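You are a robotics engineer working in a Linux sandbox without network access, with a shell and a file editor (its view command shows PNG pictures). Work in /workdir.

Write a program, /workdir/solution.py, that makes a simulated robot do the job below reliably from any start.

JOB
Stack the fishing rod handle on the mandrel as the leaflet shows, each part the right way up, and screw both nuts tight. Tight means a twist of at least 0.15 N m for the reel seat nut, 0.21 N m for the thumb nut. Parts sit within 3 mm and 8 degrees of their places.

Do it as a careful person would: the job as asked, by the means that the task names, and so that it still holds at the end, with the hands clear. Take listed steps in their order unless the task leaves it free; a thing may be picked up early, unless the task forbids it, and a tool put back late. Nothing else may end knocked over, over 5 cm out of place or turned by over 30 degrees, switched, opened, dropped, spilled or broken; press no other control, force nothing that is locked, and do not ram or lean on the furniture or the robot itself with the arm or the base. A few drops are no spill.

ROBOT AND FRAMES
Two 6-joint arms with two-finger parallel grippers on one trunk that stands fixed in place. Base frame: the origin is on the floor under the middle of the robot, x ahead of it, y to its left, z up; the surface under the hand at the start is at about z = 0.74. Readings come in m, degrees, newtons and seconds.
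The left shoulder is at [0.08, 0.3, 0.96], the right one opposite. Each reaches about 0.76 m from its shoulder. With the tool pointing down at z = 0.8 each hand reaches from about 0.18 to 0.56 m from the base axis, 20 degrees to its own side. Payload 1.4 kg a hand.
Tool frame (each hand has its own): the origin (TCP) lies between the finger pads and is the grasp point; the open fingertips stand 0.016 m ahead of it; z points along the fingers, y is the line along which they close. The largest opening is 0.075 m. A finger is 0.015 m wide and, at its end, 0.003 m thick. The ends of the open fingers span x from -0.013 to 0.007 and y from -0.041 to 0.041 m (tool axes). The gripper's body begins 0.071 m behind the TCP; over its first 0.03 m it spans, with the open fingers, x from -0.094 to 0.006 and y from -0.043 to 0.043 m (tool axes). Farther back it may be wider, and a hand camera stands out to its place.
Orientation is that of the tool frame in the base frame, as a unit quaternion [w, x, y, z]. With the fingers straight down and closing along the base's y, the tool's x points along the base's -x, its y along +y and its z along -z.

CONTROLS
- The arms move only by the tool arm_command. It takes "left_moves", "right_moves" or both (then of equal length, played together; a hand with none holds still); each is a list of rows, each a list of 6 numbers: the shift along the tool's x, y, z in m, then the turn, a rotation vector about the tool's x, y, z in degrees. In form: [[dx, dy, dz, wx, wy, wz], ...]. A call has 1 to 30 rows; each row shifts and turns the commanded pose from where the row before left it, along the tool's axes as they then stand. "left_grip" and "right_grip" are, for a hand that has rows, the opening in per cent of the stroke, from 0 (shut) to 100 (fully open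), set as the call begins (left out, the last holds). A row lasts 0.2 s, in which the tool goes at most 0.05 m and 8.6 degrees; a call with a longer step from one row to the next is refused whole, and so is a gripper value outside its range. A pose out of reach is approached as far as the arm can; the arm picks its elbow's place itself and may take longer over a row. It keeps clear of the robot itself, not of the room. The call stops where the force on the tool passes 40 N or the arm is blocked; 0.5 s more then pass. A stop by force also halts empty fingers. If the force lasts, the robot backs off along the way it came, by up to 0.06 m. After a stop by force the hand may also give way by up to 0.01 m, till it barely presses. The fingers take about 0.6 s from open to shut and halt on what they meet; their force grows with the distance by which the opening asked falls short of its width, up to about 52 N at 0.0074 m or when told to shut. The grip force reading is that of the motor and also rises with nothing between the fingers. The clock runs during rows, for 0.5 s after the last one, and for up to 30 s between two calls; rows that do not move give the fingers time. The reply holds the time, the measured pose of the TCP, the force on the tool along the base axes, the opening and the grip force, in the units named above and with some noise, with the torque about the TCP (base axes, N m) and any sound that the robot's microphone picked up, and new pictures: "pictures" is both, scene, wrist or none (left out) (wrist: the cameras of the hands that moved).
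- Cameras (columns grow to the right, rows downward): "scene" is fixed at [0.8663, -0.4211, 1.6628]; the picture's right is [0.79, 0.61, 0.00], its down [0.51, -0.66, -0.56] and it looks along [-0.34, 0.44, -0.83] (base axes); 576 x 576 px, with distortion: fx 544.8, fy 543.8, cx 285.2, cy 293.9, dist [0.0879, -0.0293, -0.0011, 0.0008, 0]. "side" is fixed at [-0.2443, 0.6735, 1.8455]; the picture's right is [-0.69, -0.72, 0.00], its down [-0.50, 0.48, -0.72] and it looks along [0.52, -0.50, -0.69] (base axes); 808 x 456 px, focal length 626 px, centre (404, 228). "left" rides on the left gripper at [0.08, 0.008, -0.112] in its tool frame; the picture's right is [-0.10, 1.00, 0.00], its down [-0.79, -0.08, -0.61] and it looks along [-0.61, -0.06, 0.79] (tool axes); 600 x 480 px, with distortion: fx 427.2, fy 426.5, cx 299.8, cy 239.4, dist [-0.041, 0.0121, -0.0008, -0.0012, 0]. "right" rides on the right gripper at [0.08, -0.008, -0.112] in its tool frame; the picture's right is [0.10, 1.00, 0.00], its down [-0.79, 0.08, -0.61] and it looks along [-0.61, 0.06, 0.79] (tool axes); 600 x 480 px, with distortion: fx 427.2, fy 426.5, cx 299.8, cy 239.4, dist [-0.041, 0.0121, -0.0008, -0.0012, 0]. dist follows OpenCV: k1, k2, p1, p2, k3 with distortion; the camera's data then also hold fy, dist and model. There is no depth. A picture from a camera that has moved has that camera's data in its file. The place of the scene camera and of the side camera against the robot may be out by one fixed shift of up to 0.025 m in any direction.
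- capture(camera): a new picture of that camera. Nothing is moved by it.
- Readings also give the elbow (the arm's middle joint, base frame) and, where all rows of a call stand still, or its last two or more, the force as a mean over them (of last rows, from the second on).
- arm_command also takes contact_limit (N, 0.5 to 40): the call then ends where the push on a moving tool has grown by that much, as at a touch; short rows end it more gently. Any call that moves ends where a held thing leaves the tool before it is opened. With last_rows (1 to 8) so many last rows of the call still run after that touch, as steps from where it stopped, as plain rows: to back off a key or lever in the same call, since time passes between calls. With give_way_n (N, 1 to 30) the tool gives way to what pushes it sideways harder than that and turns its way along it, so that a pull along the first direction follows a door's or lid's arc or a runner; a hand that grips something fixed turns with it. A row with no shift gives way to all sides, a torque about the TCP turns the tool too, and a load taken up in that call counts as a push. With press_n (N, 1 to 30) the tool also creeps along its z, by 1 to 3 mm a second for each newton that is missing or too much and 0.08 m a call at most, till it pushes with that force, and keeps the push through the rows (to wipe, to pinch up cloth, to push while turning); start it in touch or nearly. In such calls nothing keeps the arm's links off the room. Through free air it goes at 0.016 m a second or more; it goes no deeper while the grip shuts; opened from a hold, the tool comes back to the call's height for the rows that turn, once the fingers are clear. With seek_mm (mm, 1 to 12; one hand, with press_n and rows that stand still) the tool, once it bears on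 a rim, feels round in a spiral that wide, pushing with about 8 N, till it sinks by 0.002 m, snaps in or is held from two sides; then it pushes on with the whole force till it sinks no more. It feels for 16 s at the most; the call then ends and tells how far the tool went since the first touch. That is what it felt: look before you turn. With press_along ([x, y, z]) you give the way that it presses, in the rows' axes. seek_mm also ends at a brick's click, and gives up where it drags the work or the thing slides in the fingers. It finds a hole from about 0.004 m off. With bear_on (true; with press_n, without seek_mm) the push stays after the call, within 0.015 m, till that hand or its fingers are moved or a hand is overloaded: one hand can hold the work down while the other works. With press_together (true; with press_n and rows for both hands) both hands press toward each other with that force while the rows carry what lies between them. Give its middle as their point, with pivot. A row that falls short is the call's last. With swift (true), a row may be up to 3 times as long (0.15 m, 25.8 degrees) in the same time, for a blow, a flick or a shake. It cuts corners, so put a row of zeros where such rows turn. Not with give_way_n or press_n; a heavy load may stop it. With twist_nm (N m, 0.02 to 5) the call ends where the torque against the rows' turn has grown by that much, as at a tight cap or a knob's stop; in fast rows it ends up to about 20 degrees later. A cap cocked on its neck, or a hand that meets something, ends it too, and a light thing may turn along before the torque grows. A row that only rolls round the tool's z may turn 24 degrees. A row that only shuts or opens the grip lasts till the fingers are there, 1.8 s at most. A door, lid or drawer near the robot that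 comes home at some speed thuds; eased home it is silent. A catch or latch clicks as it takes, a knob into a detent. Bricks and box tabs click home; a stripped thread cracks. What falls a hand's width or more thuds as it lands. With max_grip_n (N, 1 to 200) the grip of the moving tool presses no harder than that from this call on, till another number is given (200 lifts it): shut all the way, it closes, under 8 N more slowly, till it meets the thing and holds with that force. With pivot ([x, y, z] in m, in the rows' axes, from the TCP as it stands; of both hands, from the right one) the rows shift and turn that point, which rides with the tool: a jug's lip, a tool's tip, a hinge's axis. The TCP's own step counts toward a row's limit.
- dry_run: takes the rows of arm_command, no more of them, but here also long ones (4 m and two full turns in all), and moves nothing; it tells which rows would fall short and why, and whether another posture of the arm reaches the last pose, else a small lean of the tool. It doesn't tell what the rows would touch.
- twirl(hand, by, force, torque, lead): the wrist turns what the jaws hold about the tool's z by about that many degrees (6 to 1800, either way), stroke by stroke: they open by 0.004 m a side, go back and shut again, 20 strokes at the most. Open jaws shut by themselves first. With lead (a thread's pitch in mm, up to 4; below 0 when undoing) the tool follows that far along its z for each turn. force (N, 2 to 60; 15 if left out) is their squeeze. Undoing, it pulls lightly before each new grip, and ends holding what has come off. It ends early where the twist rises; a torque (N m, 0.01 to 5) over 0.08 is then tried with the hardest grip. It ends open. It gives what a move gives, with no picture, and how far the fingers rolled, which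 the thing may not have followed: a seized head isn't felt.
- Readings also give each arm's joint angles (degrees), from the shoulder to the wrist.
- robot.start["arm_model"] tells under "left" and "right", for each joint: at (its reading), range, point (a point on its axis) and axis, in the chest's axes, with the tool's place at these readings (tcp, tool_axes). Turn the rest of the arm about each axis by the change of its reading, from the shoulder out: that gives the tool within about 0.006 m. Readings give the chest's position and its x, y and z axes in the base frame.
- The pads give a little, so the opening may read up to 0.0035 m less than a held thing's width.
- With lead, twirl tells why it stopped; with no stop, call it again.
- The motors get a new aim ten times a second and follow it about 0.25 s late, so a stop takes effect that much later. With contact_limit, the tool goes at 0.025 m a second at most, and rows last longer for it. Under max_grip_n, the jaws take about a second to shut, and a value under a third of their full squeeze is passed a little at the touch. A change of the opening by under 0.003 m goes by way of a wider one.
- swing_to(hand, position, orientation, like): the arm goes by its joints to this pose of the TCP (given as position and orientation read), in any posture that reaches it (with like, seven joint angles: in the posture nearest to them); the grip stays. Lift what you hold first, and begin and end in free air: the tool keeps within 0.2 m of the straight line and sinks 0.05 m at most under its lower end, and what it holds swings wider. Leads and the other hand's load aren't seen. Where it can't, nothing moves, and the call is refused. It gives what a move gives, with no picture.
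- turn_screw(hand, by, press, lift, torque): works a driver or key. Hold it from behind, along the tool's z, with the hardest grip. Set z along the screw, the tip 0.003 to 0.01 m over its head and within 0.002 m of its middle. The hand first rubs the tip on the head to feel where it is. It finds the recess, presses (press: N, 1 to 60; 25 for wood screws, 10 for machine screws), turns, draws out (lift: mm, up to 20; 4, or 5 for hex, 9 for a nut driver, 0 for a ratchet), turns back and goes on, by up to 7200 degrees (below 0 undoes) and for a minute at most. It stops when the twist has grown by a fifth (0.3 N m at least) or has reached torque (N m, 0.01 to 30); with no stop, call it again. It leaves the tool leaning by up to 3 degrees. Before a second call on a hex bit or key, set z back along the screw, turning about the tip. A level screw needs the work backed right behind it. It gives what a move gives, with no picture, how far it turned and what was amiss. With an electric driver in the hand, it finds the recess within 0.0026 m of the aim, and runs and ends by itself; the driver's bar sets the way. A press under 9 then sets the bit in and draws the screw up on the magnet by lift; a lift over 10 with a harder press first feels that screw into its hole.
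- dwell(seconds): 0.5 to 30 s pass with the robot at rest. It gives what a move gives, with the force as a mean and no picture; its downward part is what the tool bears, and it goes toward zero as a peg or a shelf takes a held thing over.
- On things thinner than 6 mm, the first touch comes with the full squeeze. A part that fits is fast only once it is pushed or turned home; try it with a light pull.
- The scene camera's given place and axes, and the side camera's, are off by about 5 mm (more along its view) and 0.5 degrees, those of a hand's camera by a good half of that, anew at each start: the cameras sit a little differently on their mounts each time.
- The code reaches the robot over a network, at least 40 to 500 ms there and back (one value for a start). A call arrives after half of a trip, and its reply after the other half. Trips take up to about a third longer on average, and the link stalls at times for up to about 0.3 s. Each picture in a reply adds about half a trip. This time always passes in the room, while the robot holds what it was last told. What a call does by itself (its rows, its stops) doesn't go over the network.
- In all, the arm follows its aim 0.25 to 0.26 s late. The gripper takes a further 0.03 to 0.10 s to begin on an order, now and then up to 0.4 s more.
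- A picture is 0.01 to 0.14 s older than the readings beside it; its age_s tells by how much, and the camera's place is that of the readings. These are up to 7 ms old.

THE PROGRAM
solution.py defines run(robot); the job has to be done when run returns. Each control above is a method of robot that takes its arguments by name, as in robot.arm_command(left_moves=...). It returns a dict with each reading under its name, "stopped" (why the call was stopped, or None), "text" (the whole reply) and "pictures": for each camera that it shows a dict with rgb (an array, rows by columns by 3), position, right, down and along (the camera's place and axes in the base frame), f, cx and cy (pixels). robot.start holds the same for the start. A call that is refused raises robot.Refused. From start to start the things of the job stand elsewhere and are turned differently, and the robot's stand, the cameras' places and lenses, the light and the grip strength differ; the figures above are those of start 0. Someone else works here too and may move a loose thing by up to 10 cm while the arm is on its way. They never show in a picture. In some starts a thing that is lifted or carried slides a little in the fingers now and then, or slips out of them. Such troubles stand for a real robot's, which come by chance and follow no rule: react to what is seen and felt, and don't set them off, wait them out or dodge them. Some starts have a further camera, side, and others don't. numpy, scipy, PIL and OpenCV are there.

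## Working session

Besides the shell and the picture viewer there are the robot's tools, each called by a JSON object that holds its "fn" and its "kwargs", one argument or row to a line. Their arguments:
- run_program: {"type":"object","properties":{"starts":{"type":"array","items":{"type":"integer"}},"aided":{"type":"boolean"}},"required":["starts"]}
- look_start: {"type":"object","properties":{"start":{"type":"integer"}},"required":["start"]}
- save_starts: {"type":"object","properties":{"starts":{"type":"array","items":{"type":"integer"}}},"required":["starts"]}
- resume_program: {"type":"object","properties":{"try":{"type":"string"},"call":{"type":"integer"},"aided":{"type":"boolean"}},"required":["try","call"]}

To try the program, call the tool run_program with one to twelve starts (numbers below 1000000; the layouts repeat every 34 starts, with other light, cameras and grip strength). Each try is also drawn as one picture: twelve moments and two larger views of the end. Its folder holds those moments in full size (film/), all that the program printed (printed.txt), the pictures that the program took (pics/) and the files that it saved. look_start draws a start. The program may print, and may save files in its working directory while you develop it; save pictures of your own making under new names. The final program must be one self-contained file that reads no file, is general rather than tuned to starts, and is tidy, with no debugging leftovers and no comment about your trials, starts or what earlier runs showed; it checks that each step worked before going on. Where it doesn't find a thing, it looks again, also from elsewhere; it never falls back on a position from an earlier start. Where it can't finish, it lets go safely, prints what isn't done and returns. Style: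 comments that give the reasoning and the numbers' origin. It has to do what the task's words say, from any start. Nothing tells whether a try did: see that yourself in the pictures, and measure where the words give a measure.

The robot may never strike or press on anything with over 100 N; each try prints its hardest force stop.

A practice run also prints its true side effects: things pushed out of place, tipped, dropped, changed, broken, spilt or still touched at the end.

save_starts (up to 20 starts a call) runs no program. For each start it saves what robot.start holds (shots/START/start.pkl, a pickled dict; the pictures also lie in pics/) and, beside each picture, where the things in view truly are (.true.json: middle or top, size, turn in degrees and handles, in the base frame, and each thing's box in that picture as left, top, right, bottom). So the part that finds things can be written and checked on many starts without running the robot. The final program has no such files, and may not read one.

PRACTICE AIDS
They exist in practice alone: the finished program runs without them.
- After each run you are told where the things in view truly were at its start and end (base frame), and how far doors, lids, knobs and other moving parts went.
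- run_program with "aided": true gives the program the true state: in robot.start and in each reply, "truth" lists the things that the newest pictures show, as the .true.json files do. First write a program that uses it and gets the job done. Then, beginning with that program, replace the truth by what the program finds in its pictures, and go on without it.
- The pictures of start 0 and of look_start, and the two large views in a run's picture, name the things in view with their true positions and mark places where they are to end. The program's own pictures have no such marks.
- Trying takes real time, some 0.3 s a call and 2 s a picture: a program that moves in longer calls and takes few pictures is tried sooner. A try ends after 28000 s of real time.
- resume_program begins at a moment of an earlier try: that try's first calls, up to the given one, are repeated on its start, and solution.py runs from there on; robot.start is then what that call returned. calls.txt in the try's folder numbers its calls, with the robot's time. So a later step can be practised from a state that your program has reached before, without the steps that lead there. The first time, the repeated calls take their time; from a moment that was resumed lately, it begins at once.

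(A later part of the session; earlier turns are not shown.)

```bash
cd /workdir && cat src/i_job.py
```

```text
# ------------------------------------------------------------------ picking

ROD_CLEARING_TILT = 57  # from this tilt on, the gripper's body passes behind the rod


def grasp_pose(foot, low, yaw, tilt, lean=0.0):
    """The tool with its fingertips' lower corner low mm along a part that leans away from it by lean."""
    # Slanting fingers cover the axis with their corner just past it. Fingers that run along
    # the axis or square to it need half, or all, of their end's width of 10 mm more.
    past = np.interp(tilt + lean, [-122, -90, 0, 40, 58, 90], [-1, -5, -5, 0.5, 0.6, 5])
    low = low + np.interp(tilt + lean, [-122, -100, -45, -10, 58, 90], [0, 10, 10, 0, 0, -2])
    corner = apply(leaning(foot, yaw, lean), [past * MM, 0, low * MM])
    return tool_pose(corner, yaw, tilt) @ pose([-5.5 * MM, 0, -16 * MM])


@dataclass
class Plan:
    """How a part is to be picked up."""
    arm: Arm
    low: float
    yaw: float
    tilt: float
    lean: float

    def grasp(self, foot, above=0.0):
        return grasp_pose(foot + above * UP, self.low, self.yaw, self.tilt, self.lean)

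    def hover(self, foot):
        return hover_pose(foot, self.yaw, min(self.tilt + 15, 36))

    def direct(self, bench):
        """Whether the part can go over the tip in this grip; 105 degrees is just past level fingers."""
        over_tip, tilt = bench.on_axis(TIP_Z + 20 * MM), self.tilt + self.lean
        return 40 <= tilt <= 105 and self.arm.reaches(grasp_pose(over_tip, self.low, self.arm.bearing(over_tip), tilt))


def plan_pick(bench, part, failed):
    """The plan with the most room round the part and a free view of it, unlike those that failed."""
    foot, axis, obstacles = bench.places[part], bench.axes[part], bench.obstacles(but=[part])
    # The fingertips can reach below a thin part only while it lies on its strip.
    low = part.low if abs(foot[2] - STRIP_Z) < 4 * MM else max(part.low, 0.0)
    if axis[2] < -0.7:
        low = part.shape.height / MM - max(low, 3.0)
    near = [(shape, at) for shape, at in bench.things([part]) if np.linalg.norm(at - foot) < 0.16]

    def cost(plan):
        again = sum(plan.arm is other.arm and abs(plan.yaw - other.yaw) < 10 for other in failed)
        stretch = np.linalg.norm(foot - plan.arm.points[0])
        steeper = np.clip(52 - plan.tilt - plan.lean, -50, 15)
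        return (abs(plan.yaw - plan.arm.bearing(foot)) / 100 + max(steeper / 15, -steeper / 60) + 3 * stretch
                + 10 * abs(axis @ heading(plan.yaw + 90)) + 2 * again)

    def penalty(plan):
        grasp, hover = plan.grasp(foot), plan.hover(foot)
        if not plan.arm.reaches(grasp, *between(grasp, hover, 30 * MM, 90)):
            return np.inf
        crowding = (obstacles.crowding(hover, part.opening, 25 * MM)
                    + max(obstacles.crowding(grasp, gap, 14 * MM) for gap in (part.opening, 2 * part.shape.radius)))
        if crowding > COLLIDING:
            return np.inf
        eye = apply(plan.grasp(foot, 18 * MM), [80 * MM, 0, -112 * MM])
        hidden = sum(shape.hides(part.shape.cloud() + foot - at, eye - at).mean() for shape, at in near)
        return crowding + 2 * hidden + 4 * (not plan.direct(bench))

    plans = []
    for arm, turn, tilt in product(bench.arms, range(-114, 115, 6), (58, 55, 52, 49, 46, 40, 25, 10, 0, -10)):
        yaw = arm.bearing(foot) + turn
        lean = (np.degrees(np.arctan2(axis @ heading(yaw), axis[2])) - 135) % 360 - 225
        # The fingers close square to the axis; only steep ones can be turned far by the last joint,
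        # and only slanting ones can lay a part that stands upside down on its side.
        if (foot[1] * arm.sign > -0.12 and abs(axis @ heading(yaw + 90)) < 0.15 and (abs(turn) < 85 or tilt < 40)
                and tilt + lean > -126):
            plans.append(Plan(arm, low, yaw, tilt, lean))
    total, plan = cheapest([(cost(plan), plan) for plan in plans], penalty)  #DEV
    say("plan", plan.arm.side, round(plan.yaw), round(plan.yaw - plan.arm.bearing(foot)), plan.tilt, round(plan.lean), round(penalty(plan), 2))  #DEV
    return plan  #DEV
    return cheapest([(cost(plan), plan) for plan in plans], penalty)[1]


def sight(bench, plan, part, foot, reach):
    """A sighting of the part near foot; someone may have moved it while the arm was on its way."""
    view, (x, y, z) = bench.look(plan.arm, part), bench.axes[part]
    seen = locate(view, part.shape, leaning(foot, *np.degrees([np.arctan2(y, x), np.arccos(z)])), reach, 10 * MM)
    fault = colour_fault(view, part, seen.frame)
    show(view, f"c{fault:.1f}", (part.shape, seen))  #DEV
    say("sight", round(seen.score, 2), round(fault, 2), (seen.frame[:3, 3] - foot) * 1e3)  #DEV
    if seen.score - 0.05 * fault < 0.55:
        bench.forget(part)
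        raise Trouble("it isn't where it was")
    return Sighting(view, part, seen)


def pick(bench, part, plan):
    arm, foot = plan.arm, bench.places[part]
    bench.make_room(arm, foot)
    bench.travel(arm, plan.hover(foot), part.opening)
    first = sight(bench, plan, part, foot, 10 * MM)
    foot = along_ray(first.view, first.frame()[:3, 3], foot[2])
    try:
        # The second view has another slope, and so tells the part's height as this arm has it.
        arm.settle(plan.grasp(foot, 18 * MM), 4 * MM)
        second = sight(bench, plan, part, foot, 5 * MM)
        if part in bench.last_seen and is_overturned(second.view, part.shape, second.frame()):
            bench.note(part, part.shape.turned_over(leaning(foot, plan.yaw, plan.lean)))
            raise Trouble("it is the other way round")
        foot = triangulate([first, second], foot[2])
        say("foot", foot * 1e3, (foot - bench.places[part]) * 1e3)  #DEV
        keep(bench, "foot", foot)  #DEV
        surprise, bench.places[part] = foot - bench.places[part], foot
        if np.linalg.norm(surprise) > 10 * MM or abs(surprise[2]) > 5 * MM:
            raise Trouble("it stands elsewhere than planned")
        arm.settle(plan.grasp(foot, 4 * MM), 1.5 * MM)
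        miss = arm.settle(plan.grasp(foot), 1.5 * MM)
        if 0 <= plan.low < 1 and miss < 5 * MM:
            # A cone is held by its foot alone, with the very corners. These may touch the tray by now,
            # so only the level part of the miss is worked off.
            arm.settle(plan.grasp(foot, arm.true_pose()[2, 3] - plan.grasp(foot)[2, 3]), 0.5 * MM)
        # From here on the fingers may have moved it, so that a new attempt has to find it first.
        arm.origin = leaning(bench.forget(part), plan.yaw, plan.lean)
        if miss > 5 * MM:
            raise Trouble("the fingers don't get down round it")
        arm.close(part.squeeze)
        if not arm.holds(part):
            # Fingers that have shut may have ridden up into the bore: they stay shut till they are out.
            if arm.reading.gap > 2 * part.shape.bore:
                arm.open(part.opening)
            raise Trouble("the fingers didn't close on it")
        arm.load, arm.grip = part, inverse(arm.true_pose()) @ arm.origin
        arm.grip[1, 3] = 0.0  # closing centres it between the fingers
    finally:
        # A gentle start: a jerk would pull a lightly held cone out of the fingers.
        arm.correct(1.0)
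        arm.move(*[moved(arm.true_pose(), rise * MM * UP) for rise in (4, 8, 14, 22, 45)], step=15 * MM)
    arm.check_load()


def set_down(bench, arm, frame):
    """Lets go of the load with its foot and axis as in the frame."""
    part, release = arm.load, frame @ inverse(arm.grip)
    bench.make_room(arm, frame[:3, 3])
    bench.travel(arm, moved(release, 45 * MM * UP))
    arm.move(release, step=8 * MM)
    arm.open(part.opening)
    bench.note(part, frame)
    arm.move(moved(release, 45 * MM * UP), step=15 * MM)


def handy_place(bench, plan):
    """A free place on the table for the load, with its top, if it lies, as far from the arm as can be."""
    arm, obstacles = plan.arm, bench.obstacles()
    # A part that was upside down is laid on its side; the gripper's body then just clears the table.
    lean = max(plan.lean, -87.0)
    z = TABLE_Z - arm.load.shape.lowest(leaning((0, 0, 0), 0, lean))
    # A tray reaches up to 80 mm beyond the parts that were laid out on it.
    on_trays = np.array([*bench.last_seen.values(), *bench.places.values()])
    on_trays = on_trays[on_trays[:, 2] > TABLE_Z + 5 * MM]

    def penalty(frame):
        release = frame @ inverse(arm.grip)
        if not arm.reaches(release, moved(release, 45 * MM * UP), grasp_pose(frame[:3, 3], 0, arm.bearing(frame[:3, 3]), 52)):
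            return np.inf
        return (obstacles.crowding(release, arm.load.opening, 50 * MM, arm)
                + (np.linalg.norm(on_trays - frame[:3, 3], axis=1) < 80 * MM).any())

    spots = [np.array([x, y * arm.sign, z]) for x in (0.34, 0.38, 0.42, 0.46) for y in np.arange(0.06, 0.45, 0.04)]
    return cheapest([(abs(turn) / (50 if lean >= 0 else -10), leaning(spot, arm.bearing(spot) + turn, lean))
                     for spot in spots for turn in range(-110, 111, 10)], penalty)[1]


# ----------------------------------------------------------------- stacking

def tilt_of(frame):
    return np.degrees(np.arccos(-frame[2, 2]))


def pitch_needed(arm, foot):
    """By how much the fingers must rise, or sink, on the load's way down to foot."""
    tool = arm.carrying(foot, 0)
    # The gripper's body, 66 mm behind the TCP, has to miss the rod.
    least = ROD_CLEARING_TILT if (TIP_Z - tool[2, 3]) * -tool[2, 2] > 64 * MM else 0
    # At that tilt the camera is level with the fingertips, and it sinks by 3 mm a degree.
    most = ROD_CLEARING_TILT + 2 + (foot[2] + arm.load.low * MM - FLANGE_Z) / (3.5 * MM)
    return np.clip(tilt_of(tool), least, most) - tilt_of(tool)


def watch_pose(bench, arm, yaw):
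    """Where the other hand's camera sees the tip from below, square to the working hand."""
    yaw += 90 * arm.sign
    return tool_pose(bench.on_axis(0.975) - 110 * MM * heading(yaw), yaw, 50)


def plan_stacking(bench, arm):
    """The yaw at which the hand has most room, down at the load's place in the stack."""
    part = arm.load
    home = bench.on_axis(part.home_z)
    obstacles = bench.obstacles(but=[MANDREL] + PARTS[:PARTS.index(part)])

    def penalty(yaw):
        release = arm.carrying(home, yaw, pitch_needed(arm, home))
        if not (arm.reaches(release, arm.carrying(bench.on_axis(TIP_Z + 10 * MM), yaw))
                and arm.other.reaches(watch_pose(bench, arm, yaw))):
            return 20.0
        return sum(obstacles.crowding(drawn_back(release, back, back), part.opening, 14 * MM) for back in (0, 20 * MM))

    return cheapest([(abs(turn) / 50, arm.bearing(home) + turn) for turn in range(-30, 31, 10)], penalty)[1]


def measure(bench, arm, post, top):
    """Updates the load's pose in the fingers; returns where this arm has the post's top.

    Each camera tells only what lies across its line of sight, and it tells that against
    the post in the same picture, so the error in the camera's own place drops out.
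    """
    shape = arm.load.shape
    own, side = (bench.look(hand, MANDREL, SEAT) for hand in (arm, arm.other))
    misses = []
    for view in own, side:
        across = sight_axes(view, top)[0]
        seen = locate(view, post.shape, pose(top), 6 * MM, 2 * MM)
        misses.append(across * (across @ (seen.frame[:3, 3] - top)) * (seen.score > 0.45))
        view.post = seen  #DEV
    top = top + misses[0]
    side.nudge = misses[0] - misses[1]
    # Between flat pads a part can slide, and turn about the line along which they close.
    pitches = np.radians(np.arange(-20, 21, 5))[:, None] * arm.true_pose()[:3, 1]
    front = locate(own, shape, arm.held(), 3 * MM, 7 * MM, pitches)
    flank = locate(side, shape, front.frame, 7 * MM, 2.5 * MM)
    across, up, _ = sight_axes(side, top)
    shift = flank.frame[:3, 3] - front.frame[:3, 3]
    side.nudge = side.nudge - up * (up @ shift)
    both = fit([own, side], shape, moved(front.frame, across * (across @ shift)), [MM] * 3 + [0.05] * 3, (2, 2, 1.5))
    change = difference(both.frame, arm.held())  #DEV
    say("measure", np.array([own.post.score, side.post.score, front.score, flank.score, both.score]) * 100, np.array(misses)[:, :2].ravel() * 1e3, change[0] * 1e3, np.degrees(change[1]))  #DEV
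    keep(bench, "held", (both.frame, top))  #DEV
    for view in own, side: show(view, "held", (shape, both), (post.shape, Fit(pose(top), None, view.post.score, 0)))  #DEV
    if is_overturned(own, shape, both.frame):
        arm.grip, arm.origin = shape.turned_over(arm.grip), shape.turned_over(arm.origin)
        raise Trouble("it is upside down")
    if front.score < 0.5:
        raise Trouble("it sits askew in the fingers")
    arm.grip = inverse(arm.true_pose()) @ both.frame
    return top


def align(bench, arm, post, top, yaw):
    """Brings the load upright over the post; returns where this arm has the post's top."""
    for _ in range(3):
        before = arm.carrying(top + 7 * MM * UP, yaw)
        arm.settle(before, 2 * MM)
        arm.check_load()
        top = measure(bench, arm, post, top)
        shift, turn = difference(arm.carrying(top + 7 * MM * UP, yaw), before)
        if np.linalg.norm(shift) < 4 * MM and np.linalg.norm(turn) < np.radians(7):
            break
    arm.settle(arm.carrying(top + 3 * MM * UP, yaw), 0.7 * MM)
    return top


def wiggle(arm, frame, first, last):
    """Presses down with 2 N while a sideways force, growing from first to last (N), goes twice round."""
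    forces = [size * heading(angle) for size, angle in zip(np.linspace(first, last, 12), range(0, 720, 60))]
    arm.move(*[arm.pushing(frame, force - 2.0 * UP) for force in forces + [0.0]])
    arm.check_load()


def slide(arm, top, yaw, until, pitch):
    """Takes the load's foot down over a post till it is about that far below the top; tells if it got there."""
    def depth():
        return top[2] - arm.held()[2, 3]

    def path(down):
        # From 20 mm on, the post holds the part upright, so it turns between the pads.
        return arm.carrying(top - down * UP, yaw, np.interp(down, [20 * MM, 60 * MM], [0, pitch]))

    side_forces = [(0.2, 1.0), (0.8, 1.4), (1.2, 1.8)]
    for _ in range(12):
        before = depth()
        # Short steps at the mouth: a part that catches there is pressed with 1 N for each 2 mm.
        goal = min(until, max(before, 0) + (7 * MM if before < 9 * MM else 3 * before))
        arm.move(*[path(down) for down in np.arange(goal, before, -20 * MM)[::-1]],
                 step=np.clip(before / 2, 3 * MM, 21 * MM))
        arm.check_load()
        stalled = depth() < (max(before, 0) + goal) / 2
        say("slide", round(before * 1e3, 1), round(depth() * 1e3, 1), round(until * 1e3, 1), int(stalled), (arm.held()[:2, 3] - top[:2]) * 1e3)  #DEV
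        if np.linalg.norm(arm.held()[:2, 3] - top[:2]) > 10 * MM:
            break
        # Sag, and the part's turn between the pads, leave the depth a few mm in doubt.
        if depth() > max(until - (10 if stalled else 4) * MM, 5.5 * MM):
            return True
        if stalled:
            if not side_forces:
                break
            wiggle(arm, path(depth()), *side_forces.pop(0))
    return False


def slip_over(bench, arm, post, top, yaw, end_z):
    """Slips the load over a post and down to end_z; returns where this arm has the post's top."""
    top = np.r_[top[:2], post.z]
    for _ in range(4):
        top = align(bench, arm, post, top, yaw)
        if slide(arm, top, yaw, post.z - end_z, pitch_needed(arm, bench.on_axis(end_z))):
            return top
        arm.move(arm.true_pose(), arm.carrying(top + 7 * MM * UP, yaw), step=8 * MM)
        arm.check_load()
    raise Trouble("it doesn't go on")


def stack(bench, arm):
    """Carries the load to the mandrel and down as far as it slides."""
    part = arm.load
    yaw = plan_stacking(bench, arm)
    top = bench.on_axis(TIP_Z)
    try:
        # The hand that is nearer to the mandrel may be in the other's way, so it goes first.
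        for hand in sorted(bench.arms, key=lambda hand: np.linalg.norm((hand.true_pose()[:3, 3] - top)[:2])):
            if hand is arm:
                bench.travel(arm, arm.carrying(top + 20 * MM * UP, yaw))
            else:
                bench.go_and_wait(hand, watch_pose(bench, arm, yaw))
        if part.post is BARREL:
            top = slip_over(bench, arm, TIP, top, yaw, BARREL.z + 10 * MM)
        # Fingers that reach below a thin part let it go with their corners level with the stack.
        slip_over(bench, arm, part.post, top, yaw, part.rest_z + max(-part.low, 0.0) * MM)
        enough = 0.42
    except Trouble as trouble:
        if np.linalg.norm((arm.true_pose()[:3, 3] - top)[:2]) > 40 * MM:
            raise
        if arm.load:
            arm.move(moved(arm.true_pose(), max(TIP_Z + 20 * MM - arm.held()[2, 3], 0) * UP), step=10 * MM)
            raise
        # A part that leaves the fingers may go down the rod by itself, but that must be plain to see.
        print(f"{part.name}: {trouble}")
        enough = 0.58
    let_go(arm, part)
    if not any(likeness_on_rod(bench, hand, part) > enough for hand in (arm, arm.other)):
        raise Trouble("it isn't on the rod")
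    bench.places[part] = bench.on_axis(part.home_z)


def let_go(arm, part):
    """Opens, and draws back slantwise so that the fingers leave the rod and the camera the table."""
    arm.open(part.opening)
    arm.correct()
    arm.move(drawn_back(arm.true_pose(), 40 * MM, 25 * MM), step=15 * MM)


def likeness_on_rod(bench, arm, part):
    """0 to 1: how well the part shows at the height to which it slides."""
    foot = bench.on_axis(part.rest_z)
    if np.linalg.norm(arm.true_pose()[:3, 3] - foot - part.low * MM * UP) > 0.085:
        bench.make_room(arm, foot)
        bench.travel(arm, drawn_back(grasp_pose(foot, part.low, arm.bearing(foot), 55), 50 * MM, 25 * MM), part.opening)
    view = bench.look(arm, MANDREL)
    seen = locate(view, part.shape, pose(foot + MM * UP), 4 * MM, 3 * MM)
    show(view, "home", (part.shape, seen))  #DEV
    say("home", part.name, round(seen.score, 2), (seen.frame[:3, 3] - foot) * 1e3, round(colour_fault(view, part, seen.frame), 2))  #DEV
    return seen.score - 0.2 * colour_fault(view, part, seen.frame)


# ----------------------------------------------------------------- screwing

RUNNING_SQUEEZE = 25  # N: enough for the twist to show when the nut seats


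class Screwing:
    """Runs a nut down by swinging the whole hand round the rod, stroke by stroke."""

    def __init__(self, bench, nut):
        self.bench, self.nut = bench, nut
        self.foot = bench.on_axis(nut.rest_z)
        # The arm nearer to the mandrel has the wider swing.
        self.arm = bench.nearer_arm(self.foot)
        self.holder = self.arm.other if nut.post is BARREL else None
        self.holder_yaw = 80 * self.arm.sign
        swing = [yaw for yaw in self.arm.bearing(self.foot) + np.arange(-58, 55, 4)
                 if self.arm.reaches(self.at(yaw)) and not (self.holder and abs(yaw - self.holder_yaw) < 90)]
        self.first, self.last = max(swing), min(swing)

    def at(self, yaw):
        return grasp_pose(self.foot, self.nut.low, yaw, 50 if self.holder else 55)

    def arc(self, start, end):
        return np.linspace(start, end, int(abs(end - start) / 7.5) + 2)[1:]

    def run(self):
        arm, holder = self.arm, self.holder
        try:
            if holder:
                self.hold_seat()
            else:
                self.bench.park(arm.other)
            self.bench.travel(arm, drawn_back(self.at(self.first), 40 * MM, 25 * MM), self.nut.opening)
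            arm.settle(self.at(self.first), 1.5 * MM)
            self.run_down()
        finally:
            let_go(arm, self.nut)
            if holder:
                holder.open(50 * MM)
                holder.move(drawn_back(holder.true_pose(), 65 * MM, 20 * MM), step=15 * MM)

    def hold_seat(self):
        """The seat is loose on the rod: level fingers hold its collar, under the other hand."""
        holder, collar = self.holder, self.bench.on_axis(SEAT.home_z)
        holds = [drawn_back(grasp_pose(collar, low, self.holder_yaw, 88), -8 * MM) for low in (3.0, 5.0, 1.0, 7.0)]
        self.bench.travel(holder, drawn_back(holds[0], 60 * MM, 10 * MM), 50 * MM)
        for hold in holds:
            holder.settle(hold, 1.5 * MM)
            holder.close(200)
            say("holder gap", holder.reading.gap)  #DEV
            # The trim ring below is 4 mm wider than the collar, the insert above 2 mm narrower.
            if -1.8 * MM < holder.reading.gap - 2 * SEAT.shape.radius < 1.5 * MM:
                return
            holder.open(50 * MM)
        raise Trouble("the seat's collar can't be held")

    def regrip(self, squeeze):
        """Opens, swings back to the stroke's beginning, and closes at the nut's present height."""
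        arm = self.arm
        if self.holder and not self.holder.holds(SEAT):
            raise Trouble("the seat's collar left the fingers")
        arm.open(2 * self.nut.shape.radius + 11 * MM)
        arm.move(*[self.at(angle) for angle in self.arc(self.yaw_now(), self.first)], rest=CALM)
        view = self.bench.look(arm, self.nut, MANDREL)
        seen = locate(view, self.nut.shape, pose(self.foot), 4 * MM, 2.5 * MM)
        show(view, "nut", (self.nut.shape, seen))  #DEV
        say("nut", round(seen.score, 2), (seen.frame[:3, 3] - self.foot) * 1e3, round((self.foot[2] - self.nut.home_z) * 1e3, 1), true_now(self.nut.name), true_now("reel seat"))  #DEV
        if seen.score > 0.6:
            self.foot[2] = max((self.foot[2] + seen.frame[2, 3]) / 2, self.nut.home_z - MM)
        if np.linalg.norm(difference(self.at(self.first), arm.true_pose())[0]) > 2 * MM:
            arm.correct()
            arm.settle(self.at(self.first), 1.5 * MM)
        arm.close(squeeze)

    def yaw_now(self):
        closing = self.arm.true_pose()[:3, 1]
        return np.degrees(np.arctan2(-closing[0], closing[1]))

    def run_down(self):
        arm, nut = self.arm, self.nut
        # Twice the strokes that the thread's length needs: the nut lags the fingers a little.
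        strokes = (nut.rest_z - nut.home_z) / (nut.thread.pitch * MM) * 360 / (self.first - self.last)
        for stroke in range(int(2 * strokes)):
            self.regrip(RUNNING_SQUEEZE)
            press = 2.0 * (stroke < 2 or self.foot[2] > nut.rest_z - MM)
            stopped = arm.move(*[arm.pushing(self.at(angle), -press * UP) for angle in self.arc(self.first, self.last)],
                               twist_nm=0.15)
            self.foot[2] -= 0.9 * nut.thread.pitch * MM * (self.first - self.yaw_now()) / 360
            say("stroke", round(self.first - self.yaw_now()), arm.reading.torque[2], stopped)  #DEV
            if (stopped or stroke > 1.25 * strokes) and self.tighten():
                if self.foot[2] > nut.home_z + 5 * MM:
                    raise Trouble("it is fast before its seat")
                return
        raise Trouble("it doesn't get tight")

    def tighten(self):
        """Turns on with the hardest grip, 1.5 degrees at a time; tells whether the twist came and stayed."""
        self.regrip(200)
        turned, beyond = 0.0, [0.0]
        while turned < 50:
            # The reading holds up to 0.1 N m of joint friction; as much again is margin.
            turned += 1.5 * (beyond[-1] < 0.2)
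            self.arm.move(self.at(self.first - turned))
            beyond.append(self.arm.reading.torque[2] - self.nut.thread.tight)
            say("tighten", turned, self.arm.reading.torque[2], round(self.first - self.yaw_now(), 1), true_now(self.nut.name), true_now("reel seat"))  #DEV
            # The second case is that of pads that creep round before the full margin is reached.
            if min(beyond[-3:]) >= 0.2 or min(beyond[-8:]) > 0.12:
                return True
        return False


# ------------------------------------------------------------------ the job

def fit_part(bench, part):
    """Gets one part from the bench onto the handle, starting over if a step fails."""
    tried = []
    for _ in range(10):
        say("==", part.name)  #DEV
        try:
            for arm in bench.arms:
                if arm.load:
                    set_down(bench, arm, arm.origin)
            if part not in bench.places:
                bench.search(part)
            plan = plan_pick(bench, part, tried)
            tried.append(plan)
            pick(bench, part, plan)
            if plan.direct(bench):
                return stack(bench, plan.arm)
            set_down(bench, plan.arm, handy_place(bench, plan))
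            bench.forget(part)  # it may tip or roll as the fingers let go
        except Lost:
            raise
        except Trouble as trouble:
            print(f"{part.name}: {trouble}")
    raise Trouble("ten attempts failed")


def screw_tight(bench, nut):
    screwing = Screwing(bench, nut)
    for _ in range(3):
        try:
            return screwing.run()
        except Trouble as trouble:
            print(f"{nut.name}: {trouble}")
    raise Trouble("three attempts failed")


def run(robot):
    robot = spy(robot)  #DEV
    bench = Bench(robot)
    to_do = list(PARTS)
    try:
        bench.survey()
        while to_do:
            fit_part(bench, to_do[0])
            if to_do[0].thread:
                screw_tight(bench, to_do[0])
            to_do.pop(0)
        print("All parts are stacked and both nuts are tight.")
    except (Trouble, robot.Refused) as trouble:
        print(f"Stopped: {trouble}. Not done: {', '.join(part.name for part in to_do)}.")
    for arm in bench.arms:
        try:
            if arm.load:
                set_down(bench, arm, arm.origin)
            bench.park(arm)
        except (Trouble, robot.Refused) as trouble:
            print(f"The {arm.side} hand isn't parked: {trouble}.")
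```

```bash
cd /workdir && cat src/f_find.py src/g_cal.py
```

```text
# ------------------------------------------------------------ finding parts

RIM_Z = TRAY_Z + 13 * MM  # the middling height of a part's top rim


def plan_grid(view, z, step):
    """A level grid of points over as much of the bench as lies within 0.45 m of the camera."""
    axes = [np.arange(max(low, at - 0.45), min(high, at + 0.45), step)
            for at, (low, high) in zip(view.camera()[:2, 3], BENCH)]
    return np.stack(np.meshgrid(*axes, [z]), -1)[:, :, 0]


def rims(view, count=40):
    """Middles of level circles, found in the picture redrawn as a plan at RIM_Z."""
    plan = plan_grid(view, RIM_Z, MM)
    pixels = view.pixels(apply(inverse(view.camera()), plan))
    image = np.log(view.sample(view.rgb, pixels) + 30)
    gx, gy = (cv2.Sobel(image, cv2.CV_32F, 1 - k, k, scale=1 / 8) for k in (0, 1))
    power = (gx ** 2 + gy ** 2).sum(2)
    weight = view.contains(pixels) / (power + FAINT ** 2)
    # Edge directions as doubled angles, so that dark on light counts as light on dark.
    doubled = [(gx ** 2 - gy ** 2).sum(2) * weight, 2 * (gx * gy).sum(2) * weight]
    y, x = np.mgrid[-21:22, -21:22]
    answers = []
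    for radius in np.geomspace(4.5, 19, 16):
        ring = np.exp(-(np.hypot(x, y) - radius) ** 2 / 0.7)
        answers.append(sum(cv2.filter2D(field, -1, ring / ring.sum() * wave(2 * np.arctan2(y, x)))
                           for field, wave in zip(doubled, (np.cos, np.sin))))
    answer = np.max(answers, axis=0)
    peaks = (answer == cv2.dilate(answer, np.ones((11, 11)))) & (answer > 0.35)
    places = plan[peaks][np.argsort(-answer[peaks])]
    return places[view.shows(places)][:count]


def arrivals(view, before, part):
    """Spots that have taken on the part's colour since an earlier view from the same lookout."""
    plan = plan_grid(view, TRAY_Z, MM)
    now, then = view.colours(plan), before.colours(plan)
    inside = np.all([each.contains(each.pixels(apply(inverse(each.camera()), plan))) for each in (view, before)], 0)
    # The arm doesn't come back to quite the same pose, so edges may have shifted by 2 mm.
    lowest, highest = (spread(then, np.ones((5, 5))) for spread in (cv2.erode, cv2.dilate))
    change = np.linalg.norm(now - np.clip(now, lowest, highest), axis=2)
    answer = cv2.GaussianBlur(inside * np.minimum(change / 0.1, 1) ** 2 / (1 + part.faults(now) ** 2), (0, 0), 7)
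    peaks = (answer == cv2.dilate(answer, np.ones((21, 21)))) & (answer > 0.1)
    places = plan[peaks][np.argsort(-answer[peaks])]
    view.answer = answer  #DEV
    return places[view.shows(places)][:6]


def along_ray(view, point, z):
    """Where the line of sight through the point is at the height z."""
    eye = view.camera()[:3, 3]
    return eye + (point - eye) * (z - eye[2]) / (point[2] - eye[2])


def sight_axes(view, point):
    """Unit vectors across, up and along the line of sight."""
    along = unit(point - view.camera()[:3, 3])
    across = unit(np.cross(along, UP))
    return across, np.cross(across, along), along


def find_mount(views):
    """The camera's true seat on the gripper, from where the fingertips show."""
    found = []
    for view in views:
        tool, camera, fingers = view.tool(), view.camera(), Fingers(view.reading.gap)
        right, down, along = camera[:3, :3].T
        shifts = lattice((right, 8 * MM, 0.7 * MM), (down, 8 * MM, 0.7 * MM), (along, 10 * MM, 2 * MM))
        best = shifts[shift_scores(view, fingers, tool, shifts)[0].argmax()]
        seen = fit([view], fingers, moved(tool, best), [4 * MM] * 3 + [0.005] * 3)
        found.append(np.concatenate(difference(inverse(seen.frame) @ camera, view.in_tool)))
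    return np.median(found, axis=0)


def joint_scores(views, shape, frame, shifts, spacing=2 * MM):
    """shift_scores over several views, each counted by how much of the outline it shows."""
    scores, shares = zip(*(shift_scores(view, shape, frame, shifts, spacing) for view in views))
    return np.dot(shares, scores) / (sum(shares) + 1e-9)


def find_tip(view, place, reach):
    """The mandrel's tip near a place: where the rod's flanks end in a chamfer."""
    across, up, along = sight_axes(view, place)
    shifts = lattice((across, reach, 0.25 * MM), (UP, reach, 0.25 * MM))
    flanks, end, beyond = (shift_scores(view, shape, pose(place), shifts, MM)[0]
                           for shape in (TIP.shape, TIP_END, BEYOND_TIP))
    merit = 2 * flanks + end - 0.5 * beyond - 0.15 * (np.linalg.norm(shifts, axis=1) / reach) ** 2
    return fit([view], TIP.shape, pose(place + shifts[merit.argmax()]), [0.7 * MM] * 3 + [0.005] * 3, (2, 1.5, 1.5))


def locate(view, shape, frame, sideways, upward, turns=((0, 0, 0),)):
    """The body within reach of where it is expected, trying it with each of the turns."""
    across, up, along = sight_axes(view, frame[:3, 3])
    shifts = lattice((across, sideways, 0.5 * MM), (up, upward, 0.5 * MM), (along, 4 * MM, 4 * MM))
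    merit = np.array([shift_scores(view, shape, moved(frame, turn=turn), shifts)[0] for turn in turns])
    # Of two matches that are nearly as good, the one nearer to the expected pose wins.
    merit -= 0.05 * (np.linalg.norm(shifts, axis=1) / sideways) ** 2 + 0.15 * np.linalg.norm(turns, axis=1)[:, None]
    turn, shift = np.unravel_index(merit.argmax(), merit.shape)
    spread = [2 * MM] * 3 + [0.05 if len(turns) > 1 else 0.01] * 3
    return fit([view], shape, moved(frame, shifts[shift], turns[turn]), spread, (3, 2, 2, 2))


def is_overturned(view, shape, frame):
    """Whether a body matches clearly better with its foot where the frame has its top."""
    as_given, turned = (locate(view, shape, at, 3 * MM, 7 * MM) for at in (frame, shape.turned_over(frame)))
    return not shape.reversible and turned.score > as_given.score + 0.06


def block_yaw(views, block, place):
    """The direction of a block's long side, from -90 to 90 degrees."""
    def score(yaw):
        return joint_scores(views, block, pose(place, np.radians(yaw) * UP), np.zeros((1, 3)))[0]
    return max(range(-90, 90, 3), key=score)


# -------------------------------------------------------------- calibration

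class Sighting:
    """Where a thing showed in one view, kept relative to the camera."""

    def __init__(self, view, part, seen, above=0.0, plumb=False):
        self.view, self.part, self.above, self.score = view, part, above, seen.score
        self.relative = inverse(view.camera()) @ seen.frame
        ray = seen.frame[:3, 3] - view.camera()[:3, 3]
        covariance = seen.covariance.copy()
        covariance[:3, :3] += (0.003 ** 2 * ray @ ray) * np.eye(3) + 0.03 ** 2 * np.outer(ray, ray)
        covariance[3:, 3:] += (0.003 if plumb else 0.3) ** 2 * np.eye(3)
        self.whitening = np.linalg.inv(np.linalg.cholesky(covariance))

    def frame(self):
        return moved(self.view.camera() @ self.relative, -self.above * UP)


def triangulate(sightings, z, doubt=2 * MM):
    """The place that agrees best with all sightings of one thing, and with a height z of that doubt."""
    weights = [(sighting.whitening.T @ sighting.whitening)[:3, :3] for sighting in sightings]
    pulls = [weight @ sighting.frame()[:3, 3] for weight, sighting in zip(weights, sightings)]
    firmness = UP / doubt ** 2
    return np.linalg.solve(sum(weights) + np.diag(firmness), sum(pulls) + firmness * z)


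ERROR_SPREAD = np.r_[np.radians([0.7, 1.5, 1.0, 3.0, 1.5, 3.0]), [0.3 * MM] * 3, [0.002] * 3, [4 * MM] * 3]


def calibrate(arms, sightings):
    """Adjusts the arms' errors and the things' places till all sightings agree; returns the places."""
    parts = list(dict.fromkeys(sighting.part for sighting in sightings))
    owner = np.array([parts.index(sighting.part) for sighting in sightings])
    whitening = np.array([sighting.whitening for sighting in sightings])

    def seen_with(errors):
        for arm, own in zip(arms, errors.reshape(2, -1)):
            arm.set_errors(own)
        frames = np.array([sighting.frame() for sighting in sightings])
        return np.c_[frames[:, :3, 3], Rotation.from_matrix(frames[:, :3, :3]).as_rotvec()]

    errors = np.concatenate([arm.errors for arm in arms])
    places = np.array([np.median(seen_with(errors)[owner == k, :3], axis=0) for k in range(len(parts))])
    places[:, 2] = [part.level for part in parts]
    expected = np.concatenate([np.r_[np.zeros(6), arm.mount, np.zeros(3)] for arm in arms] + list(places))
    firmness = np.concatenate([ERROR_SPREAD] * 2 + [[1.0, 1.0, 0.4 * MM]] * len(parts)) ** -2.0
    by_place = -np.einsum("np,ij->nipj", np.eye(len(parts))[owner], np.eye(6, 3)).reshape(len(owner), 6, -1)
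    for tolerances in ((30, 15, 8, 5), (5, 3, 3), (2, 2, 2)):
        slope = np.stack([seen_with(errors + step) for step in np.eye(30) * 1e-5], -1)
        seen = seen_with(errors)
        slope = whitening @ np.concatenate([(slope - seen[..., None]) / 1e-5, by_place], -1)
        miss = np.einsum("nij,nj->ni", whitening, seen - np.c_[places[owner], 0 * places[owner]])
        step = np.zeros(len(expected))
        for tolerance in tolerances:
            weight = 1 / (1 + ((miss + slope @ step) ** 2).sum(1) / tolerance ** 2)
            matrix = np.einsum("n,nij,nik->jk", weight, slope, slope) + np.diag(firmness)
            pull = firmness * (expected - np.r_[errors, places.ravel()])
            step = np.linalg.solve(matrix, pull - np.einsum("n,nij,ni->j", weight, slope, miss))
        errors, places = errors + step[:30], places + step[30:].reshape(-1, 3)
    seen_with(errors)
    return dict(zip(parts, places)), weight


def colour_fault(view, part, frame):
    """How far the colour of what shows there is from the part's; middling where it is hidden."""
    points = apply(frame, part.shape.surface(apply(inverse(frame), view.camera()[:3, 3])))
    points = points[view.shows(points)]
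    return part.faults(np.median(view.colours(points), axis=0)) if len(points) > 4 else 0.5


def detect(view, parts):
    """Sightings of everything in the view that looks like one of the parts, standing upright."""
    sightings = []
    for rim, part in product(rims(view), {part.name: part for part in parts}.values()):
        for height in set(part.shape.rims[-2:, 1]):
            frame = pose(along_ray(view, rim, part.level + height) - height * UP)
            if colour_fault(view, part, frame) > 1.5:
                continue
            across, up, along = sight_axes(view, rim)
            shifts = lattice((across, 1.5 * MM, 0.5 * MM), (up, 1.5 * MM, 0.5 * MM), (along, 15 * MM, 15 * MM))
            scores, share = shift_scores(view, part.shape, frame, shifts)
            if share < 0.6 or scores.max() < 0.6:
                continue
            seen = fit([view], part.shape, moved(frame, shifts[scores.argmax()]), [5 * MM] * 3 + [0.02] * 3)
            seen.score -= 0.25 * colour_fault(view, part, seen.frame)
            if seen.score > 0.6:
                sightings.append(Sighting(view, part, seen))
    return sightings


def assign(sightings, parts):
    """Gives each part the place where most speaks for it; returns the sightings that agree."""
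    places, best = [], {}
    for sighting in sorted(sightings, key=lambda sighting: -sighting.score):
        at = along_ray(sighting.view, sighting.frame()[:3, 3], sighting.part.level)[:2]
        near = [k for k, place in enumerate(places) if np.linalg.norm(place - at) < 14 * MM]
        if not near:
            places.append(at)
        key = near[0] if near else len(places) - 1, sighting.part.name
        best.setdefault(key, {}).setdefault(sighting.view, sighting)
    evidence = np.array([[sum((sighting.score - 0.6) ** 2 for sighting in best.get((k, part.name), {}).values())
                          for part in parts] for k in range(len(places))]).reshape(len(places), len(parts))
    agreed = []
    for k, p in zip(*linear_sum_assignment(-evidence)):
        if evidence[k, p] > 0.2 ** 2:
            for sighting in best[k, parts[p].name].values():
                agreed.append(copy(sighting))
                agreed[-1].part = parts[p]
    return agreed


def likeness(part, views, fits):
    """How well outline and colour speak for the part: 0.6 to 0.9 for the real one, less if little of it shows."""
    shares = [seen_outline(view, part.shape, seen.frame, 2 * MM)[2] for view, seen in zip(views, fits)]
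    marks = [0.6 * seen.score + 0.4 * seen.exactness - 0.12 * colour_fault(view, part, seen.frame)
             for view, seen in zip(views, fits)]
    # A ring that leans away shows as a few straight lines, like many other things; and it needs a prop.
    propped = 0.25 < abs(fits[0].frame[2, 2]) < 0.99
    return np.dot(shares, marks) / max(sum(shares), 0.3 + 0.5 * len(views)) - 0.05 * propped


def any_way_up(view, part, spot):
    """Fits of the part over a spot, best first: upright, propped on an edge, on its side, upside down."""
    shape, along = part.shape, sight_axes(view, spot)[2]
    reach = max(shape.height / 2, shape.radius)
    fits = []
    for lean in (0, 30, 60, 93, 180) if shape.height > 5 * MM else (0, 20):
        found = []
        # From one yaw to the next, no point of the outline moves by more than about 3 mm.
        count = int(2 * np.pi * reach * np.sin(np.radians(lean)) / (3 * MM)) + 1
        for yaw in np.linspace(0, 360, count, endpoint=False):
            frame = leaning(spot, yaw, lean) @ pose(-shape.middle)
            across = unit(np.cross(along, frame[:3, 2]))
            shifts = lattice((across, shape.radius, MM), (np.cross(across, along), reach, reach / 14))
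            scores, share = shift_scores(view, shape, frame, shifts, 4 * MM)
            found.append((scores.max() * min(share / 0.6, 1), moved(frame, shifts[scores.argmax()])))
        for _, frame in sorted(found, key=lambda pair: -pair[0])[:3]:
            # One view can't tell the table from a tray, so the part is set between the two.
            middle = apply(frame, shape.middle)
            resting = along_ray(view, middle, middle[2] - shape.lowest(frame) + (TABLE_Z + TRAY_Z) / 2)
            spread = [6 * MM] * 3 + [0.15 if lean % 180 else 0.005] * 3
            fits.append(fit([view], shape, moved(frame, resting - middle), spread))
    return sorted(fits, key=lambda seen: -likeness(part, [view], [seen]))


def examine(views, part, spot):
    """The likeness and the frame of the part in the pose near a spot that all views bear out best."""
    found = []
    for guess in [seen.frame for view in views for seen in any_way_up(view, part, spot)[:4]]:
        sightings = [Sighting(view, part, locate(view, part.shape, guess, 14 * MM, 8 * MM)) for view in views]
        frame = moved(guess, triangulate(sightings, guess[2, 3], 10 * MM) - guess[:3, 3])
        found.append((likeness(part, views, [locate(view, part.shape, frame, 2 * MM, 2 * MM) for view in views]), frame))
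    # In doubt a part stands as it was laid out.
    return max(found, key=lambda pair: pair[0] + 0.01 * pair[1][2, 2])
```

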